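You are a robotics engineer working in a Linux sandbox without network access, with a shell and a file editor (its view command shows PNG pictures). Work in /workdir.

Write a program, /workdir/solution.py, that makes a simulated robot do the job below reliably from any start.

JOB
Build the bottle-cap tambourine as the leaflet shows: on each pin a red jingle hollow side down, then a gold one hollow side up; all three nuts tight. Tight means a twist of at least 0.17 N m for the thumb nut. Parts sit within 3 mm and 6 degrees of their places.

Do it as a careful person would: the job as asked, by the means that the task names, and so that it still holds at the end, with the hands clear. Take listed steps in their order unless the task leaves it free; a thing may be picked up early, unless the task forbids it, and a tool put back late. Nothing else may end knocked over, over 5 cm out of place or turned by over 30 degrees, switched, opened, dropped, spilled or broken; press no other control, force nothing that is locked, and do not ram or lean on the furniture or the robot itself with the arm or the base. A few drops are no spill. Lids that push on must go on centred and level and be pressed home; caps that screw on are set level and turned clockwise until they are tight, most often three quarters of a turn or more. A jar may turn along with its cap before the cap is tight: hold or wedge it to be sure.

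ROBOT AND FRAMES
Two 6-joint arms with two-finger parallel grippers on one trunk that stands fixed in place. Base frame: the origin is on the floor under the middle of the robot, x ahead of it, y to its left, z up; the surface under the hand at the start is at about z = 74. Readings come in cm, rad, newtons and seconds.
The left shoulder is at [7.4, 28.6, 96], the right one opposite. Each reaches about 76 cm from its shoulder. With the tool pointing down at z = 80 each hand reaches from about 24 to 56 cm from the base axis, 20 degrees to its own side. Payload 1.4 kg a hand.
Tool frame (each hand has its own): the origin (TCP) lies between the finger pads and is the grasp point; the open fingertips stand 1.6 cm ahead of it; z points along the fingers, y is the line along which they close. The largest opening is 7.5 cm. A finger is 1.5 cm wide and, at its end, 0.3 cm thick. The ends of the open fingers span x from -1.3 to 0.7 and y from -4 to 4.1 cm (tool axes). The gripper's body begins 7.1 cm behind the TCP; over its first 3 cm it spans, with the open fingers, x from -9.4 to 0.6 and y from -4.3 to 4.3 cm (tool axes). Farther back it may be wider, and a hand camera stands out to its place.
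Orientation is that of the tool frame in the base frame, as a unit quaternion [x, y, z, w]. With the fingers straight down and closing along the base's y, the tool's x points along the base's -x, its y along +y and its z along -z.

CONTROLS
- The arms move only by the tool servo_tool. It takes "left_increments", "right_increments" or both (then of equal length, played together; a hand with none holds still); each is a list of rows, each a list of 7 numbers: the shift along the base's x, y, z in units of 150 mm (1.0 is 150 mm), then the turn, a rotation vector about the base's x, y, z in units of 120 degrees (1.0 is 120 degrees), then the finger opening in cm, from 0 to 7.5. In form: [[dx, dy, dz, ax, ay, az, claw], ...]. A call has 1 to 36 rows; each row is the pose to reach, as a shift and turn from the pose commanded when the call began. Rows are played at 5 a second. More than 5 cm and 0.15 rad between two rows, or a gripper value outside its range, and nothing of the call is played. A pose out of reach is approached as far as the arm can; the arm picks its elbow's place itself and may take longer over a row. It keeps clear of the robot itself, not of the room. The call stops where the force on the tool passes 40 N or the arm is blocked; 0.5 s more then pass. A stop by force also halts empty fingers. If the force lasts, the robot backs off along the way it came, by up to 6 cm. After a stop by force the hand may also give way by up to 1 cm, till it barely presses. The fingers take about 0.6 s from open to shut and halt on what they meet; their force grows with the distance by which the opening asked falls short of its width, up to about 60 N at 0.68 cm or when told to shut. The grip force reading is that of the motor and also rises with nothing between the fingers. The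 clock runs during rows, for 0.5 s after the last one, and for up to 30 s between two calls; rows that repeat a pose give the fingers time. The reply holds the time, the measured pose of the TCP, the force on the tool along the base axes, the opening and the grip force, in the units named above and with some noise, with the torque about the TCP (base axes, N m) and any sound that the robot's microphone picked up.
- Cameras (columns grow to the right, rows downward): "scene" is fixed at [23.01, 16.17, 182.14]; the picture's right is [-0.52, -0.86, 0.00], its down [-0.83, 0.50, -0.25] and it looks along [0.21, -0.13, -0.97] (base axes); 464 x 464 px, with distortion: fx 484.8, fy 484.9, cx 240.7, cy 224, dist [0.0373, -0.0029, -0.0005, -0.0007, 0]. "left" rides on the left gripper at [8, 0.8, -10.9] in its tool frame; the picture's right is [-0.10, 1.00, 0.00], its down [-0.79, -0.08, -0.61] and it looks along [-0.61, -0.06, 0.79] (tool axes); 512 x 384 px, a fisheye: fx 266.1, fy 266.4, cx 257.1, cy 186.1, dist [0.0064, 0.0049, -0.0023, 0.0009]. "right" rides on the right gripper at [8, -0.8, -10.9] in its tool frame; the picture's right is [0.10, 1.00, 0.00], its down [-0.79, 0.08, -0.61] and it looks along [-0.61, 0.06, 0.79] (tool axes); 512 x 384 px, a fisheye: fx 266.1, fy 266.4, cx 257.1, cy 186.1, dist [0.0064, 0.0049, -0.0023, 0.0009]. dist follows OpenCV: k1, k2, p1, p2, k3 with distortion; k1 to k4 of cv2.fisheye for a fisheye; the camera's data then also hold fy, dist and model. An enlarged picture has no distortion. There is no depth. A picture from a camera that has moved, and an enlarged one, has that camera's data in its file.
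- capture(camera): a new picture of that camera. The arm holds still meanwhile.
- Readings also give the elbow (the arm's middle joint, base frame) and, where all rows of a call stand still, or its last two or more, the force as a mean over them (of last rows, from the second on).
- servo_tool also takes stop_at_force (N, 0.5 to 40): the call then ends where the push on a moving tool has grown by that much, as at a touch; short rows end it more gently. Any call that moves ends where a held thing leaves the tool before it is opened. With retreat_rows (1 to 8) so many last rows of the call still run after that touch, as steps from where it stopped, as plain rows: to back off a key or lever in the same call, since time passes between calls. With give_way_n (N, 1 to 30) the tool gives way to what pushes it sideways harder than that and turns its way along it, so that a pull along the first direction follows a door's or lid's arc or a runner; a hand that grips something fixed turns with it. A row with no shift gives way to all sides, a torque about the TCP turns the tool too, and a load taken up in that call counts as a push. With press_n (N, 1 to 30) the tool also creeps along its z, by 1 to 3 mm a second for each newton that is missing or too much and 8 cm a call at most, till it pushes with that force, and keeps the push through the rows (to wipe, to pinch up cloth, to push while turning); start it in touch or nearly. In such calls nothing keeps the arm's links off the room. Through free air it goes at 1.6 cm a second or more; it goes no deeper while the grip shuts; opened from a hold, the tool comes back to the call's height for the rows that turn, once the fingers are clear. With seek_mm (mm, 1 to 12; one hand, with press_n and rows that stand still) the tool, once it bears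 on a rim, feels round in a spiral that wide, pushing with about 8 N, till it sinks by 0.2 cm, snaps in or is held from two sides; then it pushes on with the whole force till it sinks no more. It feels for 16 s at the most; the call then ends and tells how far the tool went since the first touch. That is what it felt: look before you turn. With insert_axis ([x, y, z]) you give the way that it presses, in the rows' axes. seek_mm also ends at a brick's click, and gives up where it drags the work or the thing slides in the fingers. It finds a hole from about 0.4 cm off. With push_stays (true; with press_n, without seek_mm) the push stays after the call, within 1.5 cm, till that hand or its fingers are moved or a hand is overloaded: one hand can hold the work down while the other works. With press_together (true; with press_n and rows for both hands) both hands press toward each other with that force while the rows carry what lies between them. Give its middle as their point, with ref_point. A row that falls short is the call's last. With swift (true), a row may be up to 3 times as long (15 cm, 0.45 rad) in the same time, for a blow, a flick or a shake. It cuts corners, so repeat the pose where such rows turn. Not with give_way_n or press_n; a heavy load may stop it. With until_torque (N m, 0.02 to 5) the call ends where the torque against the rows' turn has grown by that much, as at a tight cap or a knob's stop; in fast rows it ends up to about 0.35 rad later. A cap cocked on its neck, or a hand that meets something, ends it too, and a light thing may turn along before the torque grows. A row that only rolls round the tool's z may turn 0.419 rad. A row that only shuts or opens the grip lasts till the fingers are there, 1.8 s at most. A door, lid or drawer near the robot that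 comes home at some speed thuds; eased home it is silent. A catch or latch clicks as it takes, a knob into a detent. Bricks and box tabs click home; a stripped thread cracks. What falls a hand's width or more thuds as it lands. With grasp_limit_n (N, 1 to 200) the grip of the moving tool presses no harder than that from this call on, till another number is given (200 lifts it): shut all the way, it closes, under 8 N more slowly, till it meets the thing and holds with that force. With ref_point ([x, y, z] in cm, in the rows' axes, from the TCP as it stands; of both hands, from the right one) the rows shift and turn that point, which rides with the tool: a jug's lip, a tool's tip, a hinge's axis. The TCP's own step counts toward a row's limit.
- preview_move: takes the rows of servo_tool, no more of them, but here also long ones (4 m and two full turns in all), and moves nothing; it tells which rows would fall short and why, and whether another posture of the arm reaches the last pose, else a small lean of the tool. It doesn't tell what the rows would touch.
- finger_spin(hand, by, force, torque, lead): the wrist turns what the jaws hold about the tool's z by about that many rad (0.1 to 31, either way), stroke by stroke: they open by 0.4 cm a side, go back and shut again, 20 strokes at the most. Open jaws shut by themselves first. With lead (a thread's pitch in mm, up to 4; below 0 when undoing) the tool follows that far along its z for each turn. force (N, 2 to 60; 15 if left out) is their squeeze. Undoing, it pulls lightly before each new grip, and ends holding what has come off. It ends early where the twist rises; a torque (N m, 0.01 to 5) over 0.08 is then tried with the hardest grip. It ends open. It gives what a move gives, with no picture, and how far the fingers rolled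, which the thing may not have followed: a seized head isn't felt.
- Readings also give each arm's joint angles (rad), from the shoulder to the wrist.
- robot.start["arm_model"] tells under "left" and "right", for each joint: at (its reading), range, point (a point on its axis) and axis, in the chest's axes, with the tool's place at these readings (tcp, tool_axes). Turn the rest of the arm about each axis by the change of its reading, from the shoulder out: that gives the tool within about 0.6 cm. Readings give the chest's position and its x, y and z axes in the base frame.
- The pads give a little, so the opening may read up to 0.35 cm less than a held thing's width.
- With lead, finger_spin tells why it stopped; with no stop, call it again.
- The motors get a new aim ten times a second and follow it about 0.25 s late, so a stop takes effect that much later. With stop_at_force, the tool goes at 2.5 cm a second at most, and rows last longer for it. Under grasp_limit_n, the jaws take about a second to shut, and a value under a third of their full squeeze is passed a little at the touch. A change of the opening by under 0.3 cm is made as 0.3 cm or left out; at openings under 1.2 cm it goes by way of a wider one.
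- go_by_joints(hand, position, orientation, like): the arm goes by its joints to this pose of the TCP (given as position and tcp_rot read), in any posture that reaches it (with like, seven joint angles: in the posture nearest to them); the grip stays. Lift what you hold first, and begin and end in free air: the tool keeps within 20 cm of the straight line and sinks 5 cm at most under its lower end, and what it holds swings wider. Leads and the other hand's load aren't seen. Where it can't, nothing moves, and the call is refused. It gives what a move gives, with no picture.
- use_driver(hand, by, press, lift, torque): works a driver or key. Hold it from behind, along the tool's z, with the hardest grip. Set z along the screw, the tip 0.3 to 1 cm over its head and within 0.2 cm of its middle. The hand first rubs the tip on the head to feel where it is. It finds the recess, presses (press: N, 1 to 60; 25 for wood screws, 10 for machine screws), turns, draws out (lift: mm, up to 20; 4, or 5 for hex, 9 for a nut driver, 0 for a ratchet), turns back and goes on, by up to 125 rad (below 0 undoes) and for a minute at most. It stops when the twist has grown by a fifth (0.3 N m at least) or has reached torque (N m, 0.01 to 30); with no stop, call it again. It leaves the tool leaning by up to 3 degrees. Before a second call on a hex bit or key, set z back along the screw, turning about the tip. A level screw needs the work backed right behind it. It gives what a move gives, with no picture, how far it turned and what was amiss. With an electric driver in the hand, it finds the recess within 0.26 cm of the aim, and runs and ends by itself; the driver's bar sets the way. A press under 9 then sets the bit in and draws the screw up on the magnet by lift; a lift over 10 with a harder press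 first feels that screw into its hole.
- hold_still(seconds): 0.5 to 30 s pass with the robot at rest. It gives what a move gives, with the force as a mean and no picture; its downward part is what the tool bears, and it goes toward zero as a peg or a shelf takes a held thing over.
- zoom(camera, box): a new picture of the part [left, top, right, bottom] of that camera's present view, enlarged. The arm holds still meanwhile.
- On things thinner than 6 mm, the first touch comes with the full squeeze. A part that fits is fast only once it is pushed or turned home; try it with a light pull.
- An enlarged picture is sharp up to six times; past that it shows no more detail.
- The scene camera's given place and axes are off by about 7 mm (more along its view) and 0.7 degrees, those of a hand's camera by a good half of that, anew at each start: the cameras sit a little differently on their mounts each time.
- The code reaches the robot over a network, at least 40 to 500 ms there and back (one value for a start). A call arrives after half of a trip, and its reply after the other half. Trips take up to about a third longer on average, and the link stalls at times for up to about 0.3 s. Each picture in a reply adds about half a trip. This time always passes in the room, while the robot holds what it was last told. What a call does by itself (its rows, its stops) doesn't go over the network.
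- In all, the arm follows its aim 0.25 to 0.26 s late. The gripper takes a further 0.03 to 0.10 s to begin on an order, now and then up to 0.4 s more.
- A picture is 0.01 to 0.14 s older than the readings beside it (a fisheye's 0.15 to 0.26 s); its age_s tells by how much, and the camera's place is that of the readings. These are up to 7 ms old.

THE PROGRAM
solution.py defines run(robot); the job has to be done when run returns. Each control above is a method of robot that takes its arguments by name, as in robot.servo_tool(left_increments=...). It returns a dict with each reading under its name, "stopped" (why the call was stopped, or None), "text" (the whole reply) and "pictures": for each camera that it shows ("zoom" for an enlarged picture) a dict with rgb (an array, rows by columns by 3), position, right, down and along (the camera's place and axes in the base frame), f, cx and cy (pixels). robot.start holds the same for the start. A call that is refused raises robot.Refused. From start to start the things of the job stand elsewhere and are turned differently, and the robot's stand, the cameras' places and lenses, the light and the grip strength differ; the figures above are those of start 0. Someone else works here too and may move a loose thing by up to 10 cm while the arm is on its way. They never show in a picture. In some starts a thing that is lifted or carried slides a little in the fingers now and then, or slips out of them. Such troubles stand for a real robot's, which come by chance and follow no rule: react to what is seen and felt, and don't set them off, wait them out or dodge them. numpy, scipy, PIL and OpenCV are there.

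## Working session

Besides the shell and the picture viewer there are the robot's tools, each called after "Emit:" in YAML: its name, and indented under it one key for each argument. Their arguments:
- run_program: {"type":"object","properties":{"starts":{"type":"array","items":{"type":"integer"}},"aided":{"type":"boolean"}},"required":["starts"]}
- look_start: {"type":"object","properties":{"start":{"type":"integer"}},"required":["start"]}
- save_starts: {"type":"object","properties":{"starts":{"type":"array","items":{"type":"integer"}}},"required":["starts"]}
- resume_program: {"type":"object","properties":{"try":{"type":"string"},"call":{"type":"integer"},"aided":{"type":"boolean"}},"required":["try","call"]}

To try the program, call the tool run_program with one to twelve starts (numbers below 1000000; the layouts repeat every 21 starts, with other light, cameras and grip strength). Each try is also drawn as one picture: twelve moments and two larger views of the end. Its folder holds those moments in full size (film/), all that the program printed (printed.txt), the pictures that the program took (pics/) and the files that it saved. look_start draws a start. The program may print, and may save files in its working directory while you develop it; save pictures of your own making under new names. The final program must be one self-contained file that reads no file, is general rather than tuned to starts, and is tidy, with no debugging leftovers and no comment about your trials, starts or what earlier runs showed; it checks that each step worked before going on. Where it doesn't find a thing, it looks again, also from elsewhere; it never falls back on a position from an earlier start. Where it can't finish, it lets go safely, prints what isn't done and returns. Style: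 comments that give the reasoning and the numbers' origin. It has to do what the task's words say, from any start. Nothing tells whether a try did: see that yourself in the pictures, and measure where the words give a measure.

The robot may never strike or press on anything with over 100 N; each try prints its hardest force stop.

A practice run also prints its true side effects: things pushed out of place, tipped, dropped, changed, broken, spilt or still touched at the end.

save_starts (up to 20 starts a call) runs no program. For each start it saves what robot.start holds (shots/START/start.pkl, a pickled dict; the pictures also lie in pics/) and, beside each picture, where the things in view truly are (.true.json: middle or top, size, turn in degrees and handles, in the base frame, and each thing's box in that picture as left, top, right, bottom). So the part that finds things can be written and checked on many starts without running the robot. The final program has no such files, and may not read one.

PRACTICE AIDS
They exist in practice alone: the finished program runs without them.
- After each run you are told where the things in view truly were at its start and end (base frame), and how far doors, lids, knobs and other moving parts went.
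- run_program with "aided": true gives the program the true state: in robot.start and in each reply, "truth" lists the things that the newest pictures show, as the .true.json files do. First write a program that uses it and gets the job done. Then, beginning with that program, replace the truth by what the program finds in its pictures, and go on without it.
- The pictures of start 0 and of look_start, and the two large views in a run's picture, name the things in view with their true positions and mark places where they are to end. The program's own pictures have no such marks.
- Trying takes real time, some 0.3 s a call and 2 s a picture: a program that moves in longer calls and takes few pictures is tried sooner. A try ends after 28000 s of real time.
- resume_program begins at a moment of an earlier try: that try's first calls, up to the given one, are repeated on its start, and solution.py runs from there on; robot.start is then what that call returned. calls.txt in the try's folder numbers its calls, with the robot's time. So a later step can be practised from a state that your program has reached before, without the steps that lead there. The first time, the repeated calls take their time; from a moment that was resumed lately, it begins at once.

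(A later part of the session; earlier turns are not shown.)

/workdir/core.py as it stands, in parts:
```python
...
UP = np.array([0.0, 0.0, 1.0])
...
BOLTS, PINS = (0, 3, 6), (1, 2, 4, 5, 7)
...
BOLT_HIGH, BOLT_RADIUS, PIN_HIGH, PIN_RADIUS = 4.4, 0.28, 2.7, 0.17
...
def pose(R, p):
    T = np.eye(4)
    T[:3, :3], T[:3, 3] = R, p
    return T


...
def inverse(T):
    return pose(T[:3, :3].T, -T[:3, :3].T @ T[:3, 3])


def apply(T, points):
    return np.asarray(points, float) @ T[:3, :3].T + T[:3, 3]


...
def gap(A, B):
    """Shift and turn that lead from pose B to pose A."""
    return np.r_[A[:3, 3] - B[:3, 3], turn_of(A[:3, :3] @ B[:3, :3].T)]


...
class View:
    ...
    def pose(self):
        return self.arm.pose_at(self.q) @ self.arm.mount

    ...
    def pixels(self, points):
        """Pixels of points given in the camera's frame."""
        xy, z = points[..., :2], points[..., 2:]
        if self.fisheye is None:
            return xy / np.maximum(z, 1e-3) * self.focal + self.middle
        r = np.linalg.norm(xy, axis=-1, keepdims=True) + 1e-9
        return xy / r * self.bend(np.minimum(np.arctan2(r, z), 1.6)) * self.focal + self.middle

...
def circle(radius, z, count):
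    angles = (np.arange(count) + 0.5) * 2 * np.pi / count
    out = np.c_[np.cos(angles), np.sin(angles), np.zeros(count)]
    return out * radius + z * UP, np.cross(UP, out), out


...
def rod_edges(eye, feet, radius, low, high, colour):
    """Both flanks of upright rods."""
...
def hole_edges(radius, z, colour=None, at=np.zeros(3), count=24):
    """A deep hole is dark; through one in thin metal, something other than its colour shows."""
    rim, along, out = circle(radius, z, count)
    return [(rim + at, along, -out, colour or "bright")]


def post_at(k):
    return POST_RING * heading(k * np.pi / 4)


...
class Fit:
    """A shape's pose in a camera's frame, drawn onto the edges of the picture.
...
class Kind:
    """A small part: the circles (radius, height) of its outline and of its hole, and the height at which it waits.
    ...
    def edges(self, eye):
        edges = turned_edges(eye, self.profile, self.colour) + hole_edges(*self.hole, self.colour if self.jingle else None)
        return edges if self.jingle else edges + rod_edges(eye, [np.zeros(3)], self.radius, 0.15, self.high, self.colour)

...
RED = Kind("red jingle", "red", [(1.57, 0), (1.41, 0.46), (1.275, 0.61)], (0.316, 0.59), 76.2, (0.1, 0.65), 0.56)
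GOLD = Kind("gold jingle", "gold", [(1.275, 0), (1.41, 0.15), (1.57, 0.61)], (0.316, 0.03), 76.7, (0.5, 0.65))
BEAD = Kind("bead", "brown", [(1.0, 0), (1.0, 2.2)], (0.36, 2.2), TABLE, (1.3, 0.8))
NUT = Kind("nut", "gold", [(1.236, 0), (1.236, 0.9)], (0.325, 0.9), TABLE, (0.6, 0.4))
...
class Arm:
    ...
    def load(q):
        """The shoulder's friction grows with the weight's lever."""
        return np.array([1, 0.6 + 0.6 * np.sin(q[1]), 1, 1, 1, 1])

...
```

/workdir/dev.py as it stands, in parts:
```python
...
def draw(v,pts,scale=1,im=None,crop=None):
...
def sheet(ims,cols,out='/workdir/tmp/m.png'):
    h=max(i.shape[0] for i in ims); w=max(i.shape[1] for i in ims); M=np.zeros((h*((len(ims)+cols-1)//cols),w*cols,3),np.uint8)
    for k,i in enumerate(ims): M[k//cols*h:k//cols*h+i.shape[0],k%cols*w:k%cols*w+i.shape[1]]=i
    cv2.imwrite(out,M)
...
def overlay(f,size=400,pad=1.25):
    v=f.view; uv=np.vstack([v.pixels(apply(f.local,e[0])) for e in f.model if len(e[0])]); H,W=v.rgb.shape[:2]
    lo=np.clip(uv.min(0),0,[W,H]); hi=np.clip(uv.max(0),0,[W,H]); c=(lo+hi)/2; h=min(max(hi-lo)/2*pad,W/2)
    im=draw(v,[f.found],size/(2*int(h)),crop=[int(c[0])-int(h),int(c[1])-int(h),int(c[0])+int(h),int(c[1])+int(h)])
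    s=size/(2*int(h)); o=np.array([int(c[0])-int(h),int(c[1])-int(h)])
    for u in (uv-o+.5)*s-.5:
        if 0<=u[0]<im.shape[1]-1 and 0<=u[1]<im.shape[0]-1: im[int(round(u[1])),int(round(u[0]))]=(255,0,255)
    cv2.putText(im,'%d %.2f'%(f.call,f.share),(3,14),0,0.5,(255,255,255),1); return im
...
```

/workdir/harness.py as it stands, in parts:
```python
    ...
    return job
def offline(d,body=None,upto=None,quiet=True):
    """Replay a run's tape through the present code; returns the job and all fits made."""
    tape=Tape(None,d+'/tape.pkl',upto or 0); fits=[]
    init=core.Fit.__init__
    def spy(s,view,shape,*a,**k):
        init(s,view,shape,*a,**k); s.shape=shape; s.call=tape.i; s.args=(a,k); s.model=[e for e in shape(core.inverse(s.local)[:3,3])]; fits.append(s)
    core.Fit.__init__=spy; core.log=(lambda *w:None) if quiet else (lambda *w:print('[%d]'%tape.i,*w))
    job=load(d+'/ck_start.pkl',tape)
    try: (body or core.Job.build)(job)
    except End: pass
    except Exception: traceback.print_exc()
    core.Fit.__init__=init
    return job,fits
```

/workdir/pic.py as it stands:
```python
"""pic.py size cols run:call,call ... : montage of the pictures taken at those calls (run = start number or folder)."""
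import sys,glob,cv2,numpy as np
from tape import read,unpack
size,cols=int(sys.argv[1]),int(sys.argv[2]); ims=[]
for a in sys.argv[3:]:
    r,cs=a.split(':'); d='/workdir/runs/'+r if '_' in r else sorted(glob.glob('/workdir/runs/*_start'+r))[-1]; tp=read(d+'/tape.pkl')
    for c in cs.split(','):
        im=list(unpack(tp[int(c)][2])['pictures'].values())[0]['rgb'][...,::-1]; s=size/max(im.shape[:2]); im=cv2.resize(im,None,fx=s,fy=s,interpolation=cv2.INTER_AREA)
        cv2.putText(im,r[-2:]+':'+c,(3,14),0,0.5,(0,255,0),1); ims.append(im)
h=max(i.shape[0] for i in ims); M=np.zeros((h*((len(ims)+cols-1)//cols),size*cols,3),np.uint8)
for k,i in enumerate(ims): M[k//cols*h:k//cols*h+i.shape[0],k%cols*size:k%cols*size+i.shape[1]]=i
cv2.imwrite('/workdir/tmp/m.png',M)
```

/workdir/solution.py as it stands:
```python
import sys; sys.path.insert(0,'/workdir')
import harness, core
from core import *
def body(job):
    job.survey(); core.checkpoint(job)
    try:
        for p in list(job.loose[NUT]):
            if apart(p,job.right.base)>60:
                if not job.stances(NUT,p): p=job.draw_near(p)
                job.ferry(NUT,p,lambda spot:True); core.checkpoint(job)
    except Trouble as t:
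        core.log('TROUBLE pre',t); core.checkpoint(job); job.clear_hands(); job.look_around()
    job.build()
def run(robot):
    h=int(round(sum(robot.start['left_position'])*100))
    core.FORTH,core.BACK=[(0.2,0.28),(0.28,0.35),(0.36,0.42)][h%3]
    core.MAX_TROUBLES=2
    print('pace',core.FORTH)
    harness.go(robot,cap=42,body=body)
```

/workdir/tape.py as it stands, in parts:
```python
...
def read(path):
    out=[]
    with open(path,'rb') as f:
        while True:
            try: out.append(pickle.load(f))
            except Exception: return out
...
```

View /workdir/tmp/m.png

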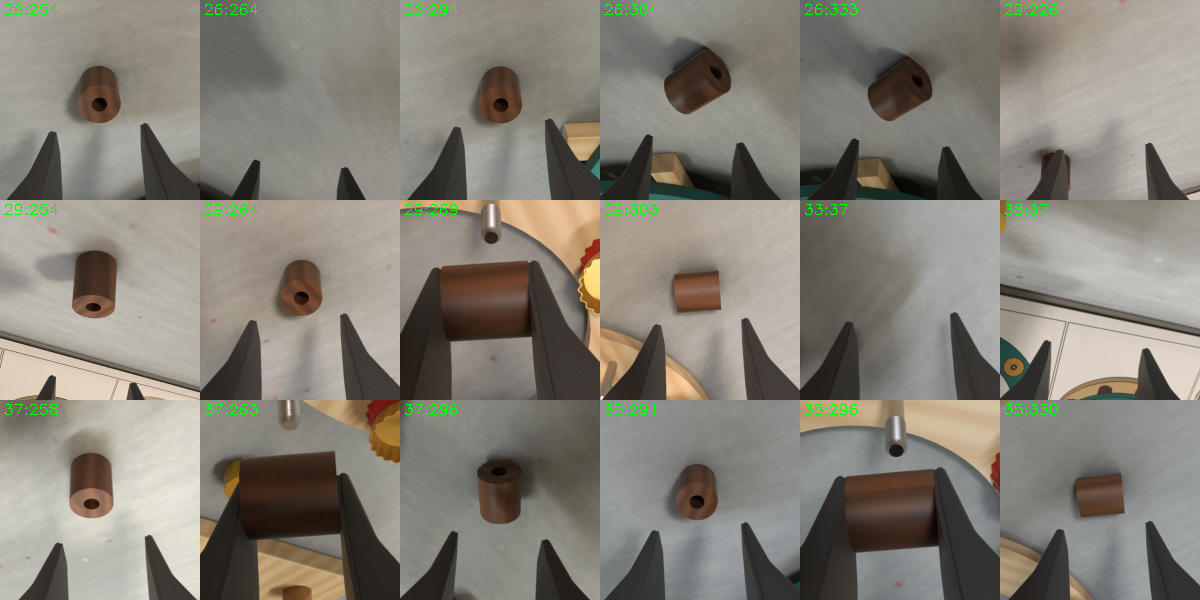

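```bash
cd /workdir && cat > lg.sh <<'EOF'
#!/bin/bash
# lg.sh start from to [extra filter]
D=$(ls -d /workdir/runs/*_start$1 | tail -1); echo "== $D"
awk -v a=$2 -v b=$3 '{n=substr($1,2)+0} n>=a&&n<=b' $D/log.txt | grep -vE "checkpoint|\] (red jingle|gold jingle|teal|nut|bead) \[|${4:-xxxx}" | cut -c1-${W:-130} | tr -s ' '
EOF
chmod +x lg.sh; ./lg.sh 30 34 201 "share.*margin|aimed|miss " | grep -vE "grip off|to post" | head -70;  ./lg.sh 21 145 174 "share.*margin"; ./lg.sh 41 34 66; ./py pic.py 250 5 30:47,52,53,56 41:37 21:153,156,158,170,172
```

```text
== /workdir/runs/026_start30
[34] misfits [0.8 0.5 0.3 0.9 1.4 0.6 1.2 0.7 0.7 1.7 1.8 0.8 1.1 0.7 0.5]
[34] hoop [50.64 4.49 74.9 ] -88
[34] work place [43. -1. 74.9] 0
[34] slide [-7.64 -5.49] -0 left share 1.0 t 41.4
[39] width 3.51 32.1
[45] red jingle from [ 56.4 -12.92 76.2 ] right lean 0.3 roll 0.0 t 87.0
[47] found red jingle 1 [ 0.21 -0.01 0.12] share 0.92
[49] width 3.01 13.8
[52] held [ 0.1 -0. 0.04] [-6.66 -1.11 2.06] share 0.81
[57] ARM stopped in row 10 (right hand): the held thing left the tool; the commanded pose is now the measured one []
[57] TROUBLE a red jingle stopped in row 10 (right hand): the held thing left the tool; the commanded pose is now the measured one
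[86] hoop [ 41.71 -12.2 74.9 ] -125
[86] work place [ 41.71 -12.2 74.9 ] 0
[86] red jingle from [ 53.99 -17.53 76.2 ] right lean 0.2 roll 0.0 t 198.4
[88] found red jingle 1 [0.19 0.02 0.07] share 0.91
[90] width 3.04 13.5
[93] held [ 0.04 -0.01 -0.09] [-0.82 -0.76 0.17] share 0.91
[96] down [-0.19 -0.09 -1.24] [-0.3, -0.2, -0.4]
[99] found red jingle 1 [-0.1 0. 0.07] share 0.73
[99] red jingle from [ 51.61 -22.13 76.2 ] right lean 0.0 roll 0.0 t 228.4
[101] found red jingle 1 [0.18 0.07 0.02] share 0.92
[103] width 3.07 13.3
[106] held [ 0.06 0. -0.1 ] [-0.99 -1.03 -0. ] share 0.91
[111] down [ 0.02 0.03 -1.15] [0.3, -0.6, 0.7]
[114] found red jingle 1 [0.04 0.07 0.07] share 0.77
[114] red jingle from [ 49.2 -26.71 76.2 ] right lean 0.1 roll 0.0 t 262.7
[116] found red jingle 1 [0.13 0.01 0.07] share 0.92
[118] width 3.07 13.2
[121] held [ 0.04 -0.12 -0.05] [-0.41 -1.05 0.04] share 0.93
[125] down [-0.01 0. -1.13] [-2.7, -0.9, 0.4]
[128] found red jingle 1 [0.08 0.02 0.04] share 0.79
[128] red jingle from [ 46.81 -31.28 76.2 ] right lean 0.1 roll 0.0 t 295.7
[130] found red jingle 1 [ 0.08 -0.12 0.06] share 0.96
[132] width 3.04 15.6
[135] held [-0.05 -0.08 -0.15] [ 3.02 -1.79 -0.3 ] share 0.93
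[140] down [-0.11 -0.06 -1.42] [4.5, 3.2, 0.0]
[143] found red jingle 1 [-0.06 -0.02 0.01] share 0.79
[143] TROUBLE a red jingle a red jingle is missing
[170] hoop [ 41.6 -12.31 74.9 ] -125
[170] red jingle from [ 38.18 -24.68 76.2 ] right lean 0.0 roll 0.0 t 389.9
[172] found red jingle 1 [-0.15 -0.01 -0.02] share 0.23
[172] TROUBLE a red jingle no red jingle stands at [ 38. -25.]
[199] hoop [ 41.58 -12.27 74.9 ] -125
[199] red jingle from [ 38.2 -24.7 76.2] right lean 0.0 roll 0.0 t 458.4
[201] found red jingle 1 [-0.13 -0.01 -0.04] share 0.26
[201] TROUBLE a red jingle no red jingle stands at [ 38. -25.]
[201] Traceback (most recent call last):
== /workdir/runs/026_start21
[149] aimed 15.9 s [[-0.02 -0.05]]
[150] down [-0.08 0.02 -0.19] [1.5, 1.0, 4.2]
[150] BLOCKED
[153] held [-0.03 0. 0.04] [-0.1 -0.89 0.03] share 0.93
[154] miss [[0.2 0.05]]
[158] aimed 8.5 s [[ 0.01 -0.08]]
[159] down [-0. -0.13 -0.25] [-0.7, -0.6, 3.6]
[159] BLOCKED
[162] held [-0.02 0. -0.01] [-0. -0.91 0.01] share 0.88
[163] miss [[-0.06 0.03]]
[165] aimed 3.3 s [[0.01 0.02]]
[166] down [-0.04 -0.05 -0.26] [-1.6, -0.8, 3.8]
[166] BLOCKED
[169] held [-0.01 0. -0.07] [-0.13 -2.03 0.04] share 0.89
[170] miss [[ 0.04 -0.04]]
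[172] aimed 3.6 s [[0. 0.02]]
[173] down [-0.06 0.02 -0.23] [2.4, 2.1, 3.2]
[173] BLOCKED
[174] TROUBLE a gold jingle the gold jingle does not go onto its post
== /workdir/runs/026_start41
[34] misfits [3.2 2.6 1.1 1.4 2.4 3.1 4.8 3.7 1.8 1.9 2.3 2.5 4.6 3.1 1.9 1.1 0.9 1.3 2.4]
[34] hoop [47.08 6.21 74.9 ] -84
[34] work place [42. 0. 74.9] 0
[34] slide [-5.08 -6.21] -0 left share 1.0 t 37.0
[37] hoop [-0. -0.11 0.05] [-0.18 0.41 -0.15] share 0.76 margin 1.9
[39] width 0.29 30.7
[39] TROUBLE a red jingle the left fingers shut at 0.3 cm instead of 3.4
[66] Traceback (most recent call last):Traceback (most recent call last):
  File "/workdir/pic.py", line 8, in <module>
    im=list(unpack(tp[int(c)][2])['pictures'].values())[0]['rgb'][...,::-1]; s=size/max(im.shape[:2]); im=cv2.resize(im,None,fx=s,fy=s,interpolation=cv2.INTER_AREA)
       ~~~~~~~~~~~~~~~~~~~~~~~~~~~~~~~~~~~~~~~~~~~~~~~~^^^
IndexError: list index out of range
```

```bash
cd /workdir && ./lg.sh 21 139 149; ./lg.sh 21 150 166 "held|down|BLOCK|miss|aimed";  cat > tmp/a.py <<'EOF'
from dev import *
def tail(d,a,b,h):
    tp=read(d+'/tape.pkl')
    for i in range(a,b):
        n,kw,r=tp[i]
        if isinstance(r,dict) and h+'_position' in r: print(i,n,'t',r['t'],r[h+'_position'],r[h+'_force'],r[h+'_width'],r[h+'_grip_force'],r.get('stopped'),[l for l in r['text'].split('\n') if 'sound' in l or 'heard' in l],{k:len(v) if isinstance(v,list) else v for k,v in kw.items()})
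tail('runs/026_start30',48,64,'right'); tail('runs/026_start41',35,44,'left')
EOF
./py tmp/a.py; sed -i "s/list(unpack(tp\[int(c)\]\[2\])\['pictures'\].values())\[0\]/next(list(unpack(e[2])['pictures'].values()) for e in tp[int(c):] if e[0] in ('zoom','capture'))[0]/" pic.py; ./py pic.py 300 4 30:47,52,53,56 41:37 21:153,154,172
```

```text
== /workdir/runs/026_start21
[141] held [-0.03 0. -0.01] [-0.16 -2. 0.05] share 0.94
[142] hoop [ 0.06 -0.09 0.14] [ 0.03 0.38 -0.22] share 0.58 margin 2.3
[142] miss [[0. 0.12]]
[149] hoop [-0.04 0.07 0.12] [0.04 0.32 0.12] share 0.59 margin 2.1
[149] aimed 15.9 s [[-0.02 -0.05]]
== /workdir/runs/026_start21
[154] hoop [ 0.01 -0.02 0.14] [ 0.06 0.36 -0.07] share 0.59 margin 2.3
[158] hoop [-0.05 0.07 0.13] [0.05 0.33 0.1 ] share 0.65 margin 2.2
[163] hoop [-0.04 -0.03 0.07] [0.04 0.4 0.04] share 0.63 margin 2.2
[165] hoop [ 0.03 -0. 0.12] [ 0.03 0.42 -0.11] share 0.62 margin 2.4
48 servo_tool t 123.0 [56.67, -12.11, 77.56] [4.3, 2.1, 1.0] 4.5 0.1 None [] {'right_increments': 11}
49 servo_tool t 125.0 [56.66, -12.18, 77.55] [6.4, 2.8, 0.6] 3.01 13.8 None [] {'right_increments': 1, 'grasp_limit_n': 15}
50 servo_tool t 126.6 [56.53, -12.2, 78.09] [-1.1, 0.0, -3.9] 3.01 12.5 None [] {'right_increments': 4}
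51 servo_tool t 130.6 [43.68, -8.2, 80.58] [1.0, -0.4, 0.2] 2.98 11.5 None [] {'right_increments': 16}
54 servo_tool t 134.3 [43.7, -8.22, 80.58] [-0.4, -0.3, 0.3] 2.98 11.4 None [] {'right_increments': 9}
55 servo_tool t 136.9 [43.78, -8.15, 80.61] [-0.2, 0.3, 0.0] 2.98 11.0 None [] {'right_increments': 9}
57 servo_tool t 140.8 [42.95, -8.74, 78.09] [-1.2, -0.9, 7.1] 0.79 16.2 stopped in row 10 (right hand): the held thing left the tool; the commanded pose is now the measured one [] {'right_increments': 17}
58 servo_tool t 142.0 [42.74, -8.8, 83.47] [-1.7, -1.0, -3.0] 0.65 18.7 None [] {'right_increments': 2}
59 servo_tool t 143.0 [42.35, -9.06, 84.56] [0.2, -0.7, -5.6] 0.63 18.4 None [] {'right_increments': 1}
60 go_by_joints t 144.1 [42.24, -9.18, 84.69] [-1.4, -1.2, 0.0] 0.63 18.8 None [] {'hand': 'right', 'position': 3, 'orientation': 4, 'like': 7}
61 servo_tool t 147.3 [30.92, -41.42, 94.75] [5.9, -2.1, 1.3] 0.61 17.3 None [] {'right_increments': 12}
62 servo_tool t 150.3 [30.65, -41.34, 94.71] [4.5, -0.6, 1.7] 0.6 17.4 None [] {'left_increments': 11}
35 servo_tool t 76.6 [30.01, 41.67, 94.83] [3.9, 2.2, 0.6] 7.51 0.2 None [] {'right_increments': 16}
36 servo_tool t 81.8 [38.84, 7.51, 80.83] [-1.3, 0.5, 1.0] 5.0 0.1 None [] {'left_increments': 23}
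38 servo_tool t 85.3 [39.72, 7.65, 76.65] [4.4, 0.2, 4.0] 5.0 0.0 None [] {'left_increments': 13}
39 servo_tool t 88.4 [39.38, 7.6, 76.64] [1.4, 1.4, 3.6] 0.29 30.7 None [] {'left_increments': 1, 'grasp_limit_n': 30}
40 servo_tool t 90.4 [38.59, 8.09, 84.23] [-0.1, 0.5, -6.1] 0.29 31.0 None [] {'left_increments': 7}
41 servo_tool t 91.6 [38.43, 8.17, 84.31] [0.2, 1.7, -5.7] 0.29 30.5 None [] {'right_increments': 3}
42 servo_tool t 96.0 [33.91, 38.08, 94.7] [-1.0, -1.7, -1.0] 0.29 30.2 None [] {'left_increments': 19}
```

View /workdir/tmp/m.png

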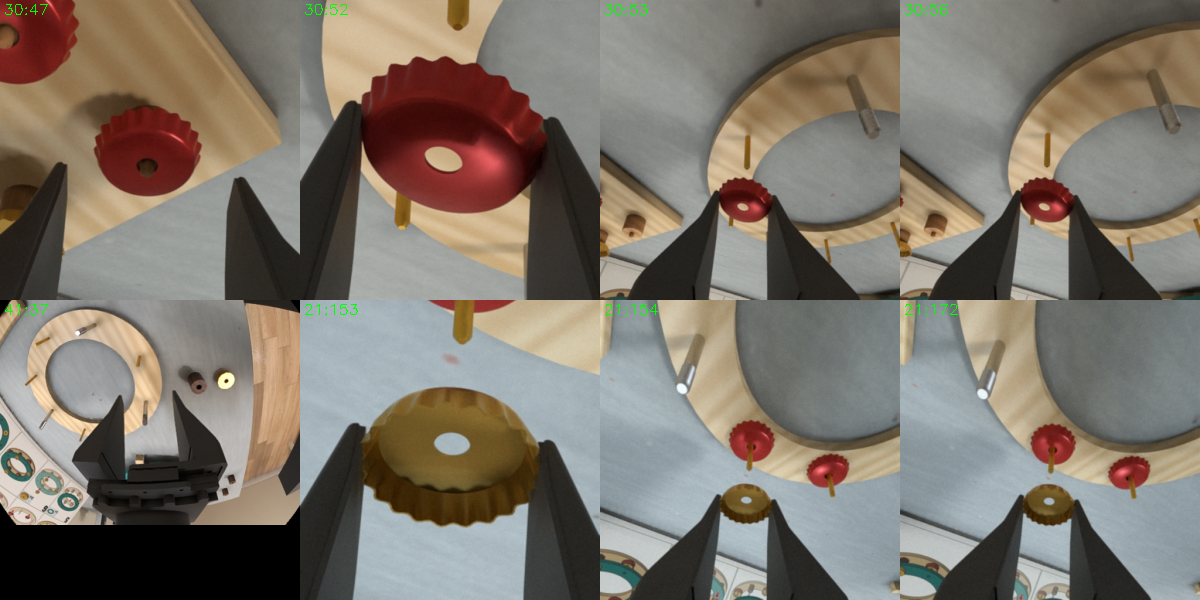

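```bash
cd /workdir && cp core.py tmp/core_026.py && cp solution.py tmp/sol_026.py && ./lg.sh 21 128 141 "margin"; ./lg.sh 30 45 50; cat > tmp/b.py <<'EOF'
from dev import *
import core, sys
sys.path.insert(0,'tmp'); import sol_026
core.MAX_TROUBLES=2
job,fits=harness.offline('runs/026_start21',sol_026.body,upto=173)
pickle.dump([(f.call,f.local,f.view.pose) for f in fits],open('tmp/f21.pkl','wb'))
F=[f for f in fits if f.call in (169,172)]
ims=[overlay(f,600) for f in F if f.call==169]+[overlay(F[-1],600)]
f=F[-1]; k=[k for k in PINS if k not in job.fitted[GOLD]][0]
tip=f.view.pixels(apply(f.local,post_at(k)+PIN_HIGH*UP)); 
pts=f.view.pixels(apply(f.local,np.vstack([e[0] for e in rod_edges(inverse(f.local)[:3,3],[post_at(k)],PIN_RADIUS,0.7,2.71,'any')]+[circle(1.57,0,40)[0]+post_at(k)])))
ims.append(draw(f.view,[pts,[tip]],5,crop=[tip[0]-60,tip[1]-80,tip[0]+60,tip[1]+40]))
sheet([cv2.resize(i,(430,430)) for i in ims],3)
print(k,job.right.errors,job.hoop[:3,3])
EOF
./py tmp/b.py
```

```text
== /workdir/runs/026_start21
[128] width 3.01 13.8
[129] to post 1 roll 0.0
[131] held [-0.06 -0.13 0.18] [-0.18 -1.55 0.05] share 0.95
[132] miss [[ 0.38 -0.12]]
[137] aimed 10.8 s [[-0.06 -0.02]]
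[138] down [-0.02 -0.07 -0.19] [5.5, 3.1, 5.0]
[138] BLOCKED
[141] held [-0.03 0. -0.01] [-0.16 -2. 0.05] share 0.94
== /workdir/runs/026_start30
[45] red jingle from [ 56.4 -12.92 76.2 ] right lean 0.3 roll 0.0 t 87.0
[47] found red jingle 1 [ 0.21 -0.01 0.12] share 0.92
[48] grip off [0.09 0.08 0.02]
[49] width 3.01 13.8
[50] to post 1 roll 0.0
1 [-0.02 -0.01  0.01  0.05 -0.01 -0.05  0.02 -0.    0.01  0.  ] [44.71 -4.08 74.9 ]
```

View /workdir/tmp/m.png

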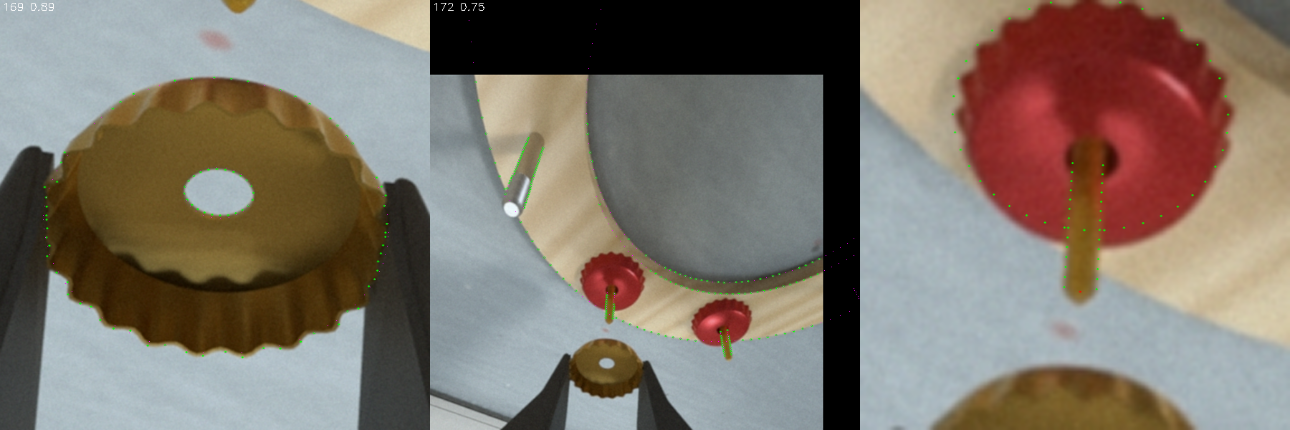

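```bash
cd /workdir && cat > stats.py <<'EOF'
import re,glob,sys,numpy as np
np.set_printoptions(precision=2,suppress=True,linewidth=200)
num=lambda s:[float(x) for x in re.findall(r'-?\d+\.?\d*',s)]
R=[]
for d in sorted(sum((glob.glob('/workdir/runs/%s*'%p) for p in sys.argv[1:]),[])):
    cur=None
    for l in open(d+'/log.txt'):
        m=re.match(r'\[(\d+)\] +(.*)',l)
        if not m: continue
        c,t=int(m[1]),m[2]
        m=re.match(r'(red|gold|bead|nut).* from \[(.*)\] (left|right) lean (\S+) roll (\S+)',t)
        if m: cur=dict(run=d[-2:],call=c,kind=m[1],arm=m[3],lean=float(m[4]),roll=float(m[5]),held=[],down=[],blocked=0); R.append(cur)
        elif cur is None: continue
        elif t.startswith('found') and 'found' not in cur: cur['found']=num(t[t.index('['):])
        elif t.startswith('grip off'): cur['off']=num(t)
        elif t.startswith('held') and 'share' in t: cur['held'].append(num(t))
        elif t.startswith('to post'): cur['post'],cur['roll2']=num(t)
        elif t.startswith('down') and len(num(t))==6: cur['down'].append(num(t))
        elif t.startswith('BLOCKED'): cur['blocked']+=1
if __name__=='__main__':
    for k in ('red','gold','bead','nut'):
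        H=np.array([r['held'][0] for r in R if r['kind']==k and r['held'] and r['held'][0][6]>.35])
        if len(H): print(k,len(H),'held mean',H.mean(0),'sd',H.std(0))
    for a in ('left','right'):
        O=np.array([r['off'] for r in R if r['arm']==a and 'off' in r]); print(a,len(O),'off',O.mean(0),O.std(0))
    for r in R:
        if r['held'] and (r['blocked'] or np.abs(r['held'][0][:3]).max()>0.22 or np.abs(r['held'][0][3:5]).max()>2.5): print(r['run'],r['call'],r['kind'],r['arm'][0],r['lean'],'off',r.get('off'),'held',r['held'][0],'blocked',r['blocked'])
EOF
./py stats.py 025 026
```

```text
red 61 held mean [ 0.02 -0.01 -0.04  0.01 -0.44  0.01  0.92] sd [0.05 0.05 0.05 1.27 0.4  0.3  0.06]
gold 55 held mean [-0.07 -0.01  0.1   0.18 -1.2  -0.01  0.89] sd [0.05 0.06 0.07 0.67 0.39 0.18 0.06]
bead 19 held mean [ 0.08 -0.02 -0.06  0.1   0.34  0.    0.68] sd [0.14 0.09 0.11 0.37 0.43 0.09 0.08]
nut 11 held mean [ 0.03 -0.01 -0.03 -0.08  0.36  0.05  0.6 ] sd [0.07 0.05 0.04 0.5  0.33 0.16 0.1 ]
left 23 off [-0.01 -0.06 -0.02] [0.23 0.13 0.27]
right 142 off [ 0.02 -0.02 -0.01] [0.1  0.07 0.15]
21 124 gold r 0.3 off [0.14, -0.12, 0.01] held [-0.06, -0.13, 0.18, -0.18, -1.55, 0.05, 0.95] blocked 5
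21 249 gold r 0.4 off [0.05, -0.07, -0.1] held [-0.13, -0.11, 0.19, 0.13, -1.5, -0.06, 0.94] blocked 1
29 207 gold r 0.3 off [-0.02, 0.02, 0.02] held [-0.09, 0.06, 0.23, -0.02, -1.85, 0.01, 0.94] blocked 0
29 262 bead l 0.0 off [-0.28, -0.27, -0.21] held [-0.41, -0.21, -0.1, 2.97, -0.13, 0.02, 0.16] blocked 0
30 45 red r 0.3 off [0.09, 0.08, 0.02] held [0.1, -0.0, 0.04, -6.66, -1.11, 2.06, 0.81] blocked 0
30 128 red r 0.1 off [0.03, -0.1, 0.08] held [-0.05, -0.08, -0.15, 3.02, -1.79, -0.3, 0.93] blocked 0
33 245 bead l 0.1 off [-0.03, -0.04, -0.1] held [0.16, -0.05, 0.34, 0.81, -0.3, -0.08, 0.6] blocked 0
33 466 nut r 0.0 off [0.04, -0.11, 0.09] held [-0.06, -0.08, 0.01, 0.66, 0.71, -0.01, 0.73] blocked 2
35 266 bead l 0.5 off [0.04, 0.22, -0.04] held [0.07, 0.23, -0.03, 0.23, 0.31, -0.12, 0.77] blocked 0
35 289 bead l 0.0 off [0.08, -0.28, -0.2] held [1.1, -0.13, -0.98, 0.34, -0.09, 0.0, 0.18] blocked 0
37 256 bead l 0.4 off [0.1, -0.15, -0.24] held [-0.18, -0.04, -0.3, 0.14, 0.52, -0.06, 0.18] blocked 0
38 108 red r 0.1 off [-0.03, 0.0, -0.1] held [-0.18, 0.03, -0.03, 4.76, -1.17, -0.47, 0.89] blocked 0
38 157 gold r 0.3 off [0.01, 0.04, -0.14] held [-0.19, 0.08, 0.31, 0.2, -1.8, -0.07, 0.94] blocked 0
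38 173 gold r 0.4 off [-0.02, 0.02, -0.15] held [-0.14, 0.02, 0.24, 0.26, -1.3, -0.11, 0.94] blocked 0
39 230 bead l 0.3 off [-0.12, -0.2, -0.05] held [0.64, -0.19, -0.32, -0.07, -0.92, 0.03, 0.85] blocked 0
```

```bash
cd /workdir && cat > tmp/ex.py <<'EOF'
from dev import *
import core, sys
sys.path.insert(0,'tmp'); import sol_026
out=[]
for s in sys.argv[2:]:
    d='runs/026_start'+s; core.MAX_TROUBLES=2
    job,fits=harness.offline(d,sol_026.body,upto=300)
    for f in fits:
        k=getattr(f.shape,'__self__',None)
        if isinstance(k,Kind):
            v=f.view; v.layers={}; out.append(dict(run=s,call=f.call,kind=k.name,view=v,guess=f.args[0][0],held=f.args[0][1][0]==0.5,local=f.local,share=f.share))
    job.left.robot=job.right.robot=None
pickle.dump(out,open(sys.argv[1],'wb')); print(len(out))
EOF
(./py tmp/ex.py tmp/parts_a.pkl 21 29 38 39 30 > tmp/o1 2>&1 &  ./py tmp/ex.py tmp/parts_b.pkl 32 33 35 37 26 40 > tmp/o2 2>&1; wait); tail -n 2 tmp/o1 tmp/o2
```

```text
Shell command timed out.
Tool interaction exceeded 880.0 seconds.
```

```bash

```

```text
(no output)
```

```bash
cd /workdir; free -m; ps aux --sort=-rss | head -5 | cut -c1-150; cat tmp/o1 tmp/o2 | tail; ls -la tmp/parts*; cat py
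```

```text
               total        used        free      shared  buff/cache   available
Mem:            3984         267        3812          13          58        3717
Swap:              0           0           0
USER       PID %CPU %MEM    VSZ   RSS TTY      STAT START   TIME COMMAND
root         1  0.3  0.3  67516 13088 ?        S<Ll 04:14   1:30 /process_api --firecracker-init --addr 0.0.0.0:2024 --max-ws-buffer-size 32768 --bloc
agent     6143  0.0  0.1   5392  4268 ?        Ss   11:33   0:00 bash /dev/fd/3
agent     6157  0.0  0.1   7112  4232 ?        R    11:33   0:00 ps aux --sort=-rss
#!/bin/bash
cd /workdir; PYTHONPATH=/workdir:$PYTHONPATH exec python "$@"ls: cannot access 'tmp/parts*': No such file or directory
```

```bash
cd /workdir && ./py - <<'EOF'
def sub(path,a,b):
    s=open(path).read(); assert a in s,(path,a); open(path,'w').write(s.replace(a,b))
sub('harness.py',"def offline(d,body=None,upto=None,quiet=True):","def offline(d,body=None,upto=None,quiet=True,keep=lambda f:True):")
sub('harness.py',"; fits.append(s)\n","\n        for o in fits[-3:]:\n            if o.view is not view: o.view.layers={}\n        if keep(s): fits.append(s)\n")
sub('tmp/ex.py',"upto=300)","upto=300,keep=lambda f:isinstance(getattr(f.shape,'__self__',None),Kind))")
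sub('tmp/ex.py',"    job.left.robot=job.right.robot=None\n","    job.left.robot=job.right.robot=None\n    for a in job.arms: a.reply=None\n    print(s,flush=True)\n")
EOF
cat > py <<'EOF'
#!/bin/bash
cd /workdir; ulimit -v 3500000; OMP_NUM_THREADS=1 OPENBLAS_NUM_THREADS=1 PYTHONPATH=/workdir:$PYTHONPATH exec timeout ${T:-400} python "$@"
EOF
time ./py tmp/ex.py tmp/parts_a.pkl 21 29 38 39 30 35 37 2>&1 | tail -12; ls -la tmp/parts_a.pkl
```

```text
  File "/workdir/core.py", line 1352, in fit_part
    self.pick(kind, place, plan[0])
    ~~~~~~~~~^^^^^^^^^^^^^^^^^^^^^^
  File "/workdir/core.py", line 1228, in pick
    seen = self.find_part(arm, kind, place)
  File "/workdir/core.py", line 1129, in find_part
    raise Trouble("no %s stands at %s" % (kind.name, np.round(place[:2])))
core.Trouble: no red jingle stands at [ 38. -25.]
30
35
37
238
-rw-r--r-- 1 agent agent 194424756 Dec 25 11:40 tmp/parts_a.pkl
real	6m30.280s
user	6m13.447s
sys	0m15.745s
```

```bash
cd /workdir && cat > tmp/tune.py <<'EOF'
from dev import *
D=pickle.load(open('tmp/parts_a.pkl','rb'))
def run(kind,slack=[0.5,0.5,0.3,0.03,0.03,1e-3],every=1,label=''):
    rows=[]
    for e in [e for e in D if e['kind']==kind.name and e['held'] and e['share']>.5][::every]:
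        v=e['view']; f=Fit(v,kind.edges,e['guess'],slack,0.5,kind.rough); v.layers={}
        G=v.pose@e['guess']; P=f.pose; ray=v.pose[:3,3]-G[:3,3]; ray/=np.linalg.norm(ray); h=ray*[1,1,0]/np.linalg.norm(ray[:2])
        d=gap(P,G); hole=apply(P,kind.mouth*UP)-apply(G,kind.mouth*UP)
        rows.append([np.arccos(ray[2]),hole@ray,hole@h,hole@np.cross(UP,h),hole[2],np.degrees(d[3:]@np.cross(UP,h)),f.share])
    r=np.array(rows); A=np.c_[np.ones(len(r)),r[:,0]-0.7]; c=np.linalg.lstsq(A,r[:,1:],rcond=None)[0]
    print(label,len(r),'range,toward,side,z,tilt,share at .7:',c[0],'slope',c[1][:5],'sd',(r[:,1:6]-A@c[:,:5]).std(0),flush=True)
if __name__=='__main__':
    for k in (RED,GOLD,BEAD,NUT): run(k,label=k.name)
    for lab,prof,hole in (('rim1.6',[(1.275,0),(1.41,.15),(1.60,.61)],(0.316,0.03)),('z.66',[(1.275,0),(1.41,.15),(1.57,.66)],(0.316,0.03)),('base',[(1.31,0),(1.44,.15),(1.57,.61)],(0.316,0.03))):
        run(Kind("gold jingle","gold",prof,hole,76.7,(0.5,0.65)),label=lab,every=2)
EOF
time ./py tmp/tune.py
```

```text
red jingle 35 range,toward,side,z,tilt,share at .7: [0.06 0.04 0.01 0.04 0.53 0.9 ] slope [-0.1   0.   -0.02 -0.16 -0.37] sd [0.06 0.06 0.05 0.05 0.45]
gold jingle 35 range,toward,side,z,tilt,share at .7: [-0.12 -0.07  0.02 -0.09  1.13  0.85] slope [-0.13 -0.21 -0.04  0.05  1.65] sd [0.1  0.07 0.05 0.07 0.31]
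bead 7 range,toward,side,z,tilt,share at .7: [ 0.15  0.14  0.04  0.06 -0.22  0.69] slope [ 0.17  0.29 -0.3  -0.09  0.48] sd [0.18 0.22 0.12 0.03 0.44]Traceback (most recent call last):
  File "/workdir/tmp/tune.py", line 13, in <module>
    for k in (RED,GOLD,BEAD,NUT): run(k,label=k.name)
                                  ~~~^^^^^^^^^^^^^^^^
  File "/workdir/tmp/tune.py", line 10, in run
    r=np.array(rows); A=np.c_[np.ones(len(r)),r[:,0]-0.7]; c=np.linalg.lstsq(A,r[:,1:],rcond=None)[0]
                                              ~^^^^^
IndexError: too many indices for array: array is 1-dimensional, but 2 were indexed

real	0m2.471s
user	0m2.079s
sys	0m0.379s
```

```bash
cd /workdir && cat > tmp/tune2.py <<'EOF'
from dev import *
D=pickle.load(open('tmp/parts_a.pkl','rb'))
def run(kind,held,shape=None,label='',tilt=0.01,rough=None):
    rows=[]
    for e in [e for e in D if e['kind']==kind.name and e['held']==held and e['share']>.5]:
        v=e['view']; G=v.pose@e['guess']
        if not held and abs(G[2,3]-kind.rest)>.01: continue
        f=Fit(v,shape or kind.edges,e['guess'],[1,1,1,tilt,tilt,1e-3],0.5,rough or kind.rough); v.layers={}
        P=f.pose; ray=v.pose[:3,3]-G[:3,3]; ray/=np.linalg.norm(ray); h=ray*[1,1,0]/np.linalg.norm(ray[:2])
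        d=gap(P,G); hole=apply(P,kind.mouth*UP)-apply(G,kind.mouth*UP)
        rows.append([np.arccos(ray[2]),hole@ray,hole@h,hole[2],np.degrees(d[3:]@np.cross(UP,h)),f.share])
    r=np.array(rows); A=np.c_[np.ones(len(r)),r[:,0]-0.7]; c=np.linalg.lstsq(A,r[:,1:],rcond=None)[0]
    print(label,'held' if held else 'peg ',len(r),'range,toward,z,tilt,share:',c[0],'slope',c[1][:4],'sd',(r[:,1:5]-A@c[:,:4]).std(0),flush=True)
if __name__=='__main__':
  for k in (RED,GOLD):
    for held in (False,True): run(k,held,label=k.name)
    def noflank(eye):
        (p,a,o,l),hole=k.edges(eye); t=eye*[1,1,0]/np.linalg.norm(eye[:2]); m=np.abs(o@np.cross(UP,t))<0.85
        return [(p[m],a[m],o[m],l),hole]
    for held in (False,True): run(k,held,noflank,label='  noflank')
    for held in (False,True): run(k,held,lambda eye:k.edges(eye)[:1],label='  nohole')
    for held in (False,True): run(k,held,lambda eye:hole_edges(*k.hole,k.colour,count=60),label='  hole',rough=0.05)
EOF
./py tmp/tune2.py
```

```text
red jingle peg  35 range,toward,z,tilt,share: [-0.16 -0.25  0.01  0.04  0.93] slope [0.21 0.07 0.47 0.27] sd [0.16 0.1  0.13 0.04]
red jingle held 35 range,toward,z,tilt,share: [0.06 0.03 0.05 0.1  0.88] slope [-0.18 -0.05 -0.22 -0.09] sd [0.13 0.1  0.1  0.07]
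  noflank peg  35 range,toward,z,tilt,share: [-0.11 -0.22  0.05 -0.01  0.94] slope [0.29 0.15 0.49 0.09] sd [0.16 0.1  0.13 0.04]
  noflank held 35 range,toward,z,tilt,share: [0.07 0.05 0.06 0.08 0.93] slope [-0.03  0.08 -0.15 -0.24] sd [0.1  0.08 0.08 0.05]
  nohole peg  35 range,toward,z,tilt,share: [-0.14 -0.24  0.02  0.1   0.96] slope [0.21 0.07 0.45 0.26] sd [0.16 0.1  0.13 0.03]
  nohole held 35 range,toward,z,tilt,share: [0.08 0.05 0.07 0.04 0.87] slope [-0.12  0.01 -0.19  0.23] sd [0.09 0.07 0.06 0.06]
  hole peg  35 range,toward,z,tilt,share: [-0.56 -0.54 -0.26 -0.05  0.77] slope [-1.11 -1.03 -0.3  -0.42] sd [0.17 0.11 0.13 0.07]
  hole held 35 range,toward,z,tilt,share: [-0.58 -0.39 -0.42 -0.4   0.91] slope [-2.91 -2.74 -1.24 -0.83] sd [0.33 0.25 0.23 0.15]
gold jingle peg  30 range,toward,z,tilt,share: [-0.07 -0.   -0.08  0.13  0.84] slope [1.53 0.7  1.33 0.53] sd [0.22 0.12 0.18 0.04]
gold jingle held 35 range,toward,z,tilt,share: [-0.06 -0.04 -0.05  0.22  0.84] slope [-0.03 -0.11  0.07  0.67] sd [0.11 0.08 0.08 0.07]
  noflank peg  30 range,toward,z,tilt,share: [-0.02  0.02 -0.05  0.07  0.82] slope [1.59 0.76 1.35 0.43] sd [0.23 0.13 0.19 0.03]
  noflank held 35 range,toward,z,tilt,share: [0.1  0.07 0.07 0.03 0.88] slope [0.1  0.11 0.03 0.2 ] sd [0.1  0.07 0.07 0.04]
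  nohole peg  30 range,toward,z,tilt,share: [-0.06  0.01 -0.08  0.11  0.86] slope [1.68 0.8  1.43 0.46] sd [0.23 0.13 0.2  0.03]
  nohole held 35 range,toward,z,tilt,share: [-0.06 -0.04 -0.05  0.23  0.79] slope [ 0.07 -0.02  0.12  0.84] sd [0.12 0.09 0.09 0.06]
  hole peg  30 range,toward,z,tilt,share: [-0.4  -0.23 -0.32 -0.13  0.68] slope [ 0.02 -0.42  0.33 -0.34] sd [0.23 0.13 0.19 0.06]
  hole held 35 range,toward,z,tilt,share: [-0.58 -0.38 -0.45 -0.43  0.92] slope [-2.59 -2.49 -1.07 -0.58] sd [0.22 0.17 0.14 0.05]
```

```bash
cd /workdir; ls; wc -l src/*.py core.py harness.py dev.py solution.py; cat solution.py; cat build.sh
```

```text
__pycache__
build.sh
core.py
dev.py
harness.py
hoopfit.py
last.sh
lg.sh
lib.py
mont.py
pic.py
pics
py
runs
shots
solution.py
src
start0
stats.py
tape.py
tmp
tr.sh
vis.py
   109 src/10_base.py
   388 src/20_vision.py
   317 src/30_arm.py
    56 src/35_calibration.py
    26 src/38_room.py
   254 src/40_bench.py
   513 src/50_job.py
  1663 core.py
    51 harness.py
    49 dev.py
    19 solution.py
  3445 total
import sys; sys.path.insert(0,'/workdir')
import harness, core
from core import *
def body(job):
    job.survey(); core.checkpoint(job)
    try:
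        for p in list(job.loose[NUT]):
            if apart(p,job.right.base)>60:
                if not job.stances(NUT,p): p=job.draw_near(p)
                job.ferry(NUT,p,lambda spot:True); core.checkpoint(job)
    except Trouble as t:
        core.log('TROUBLE pre',t); core.checkpoint(job); job.clear_hands(); job.look_around()
    job.build()
def run(robot):
    h=int(round(sum(robot.start['left_position'])*100))
    core.FORTH,core.BACK=[(0.2,0.28),(0.28,0.35),(0.36,0.42)][h%3]
    core.MAX_TROUBLES=2
    print('pace',core.FORTH)
    harness.go(robot,cap=42,body=body)
#!/bin/bash
cd /workdir; cat src/*.py > core.py
```

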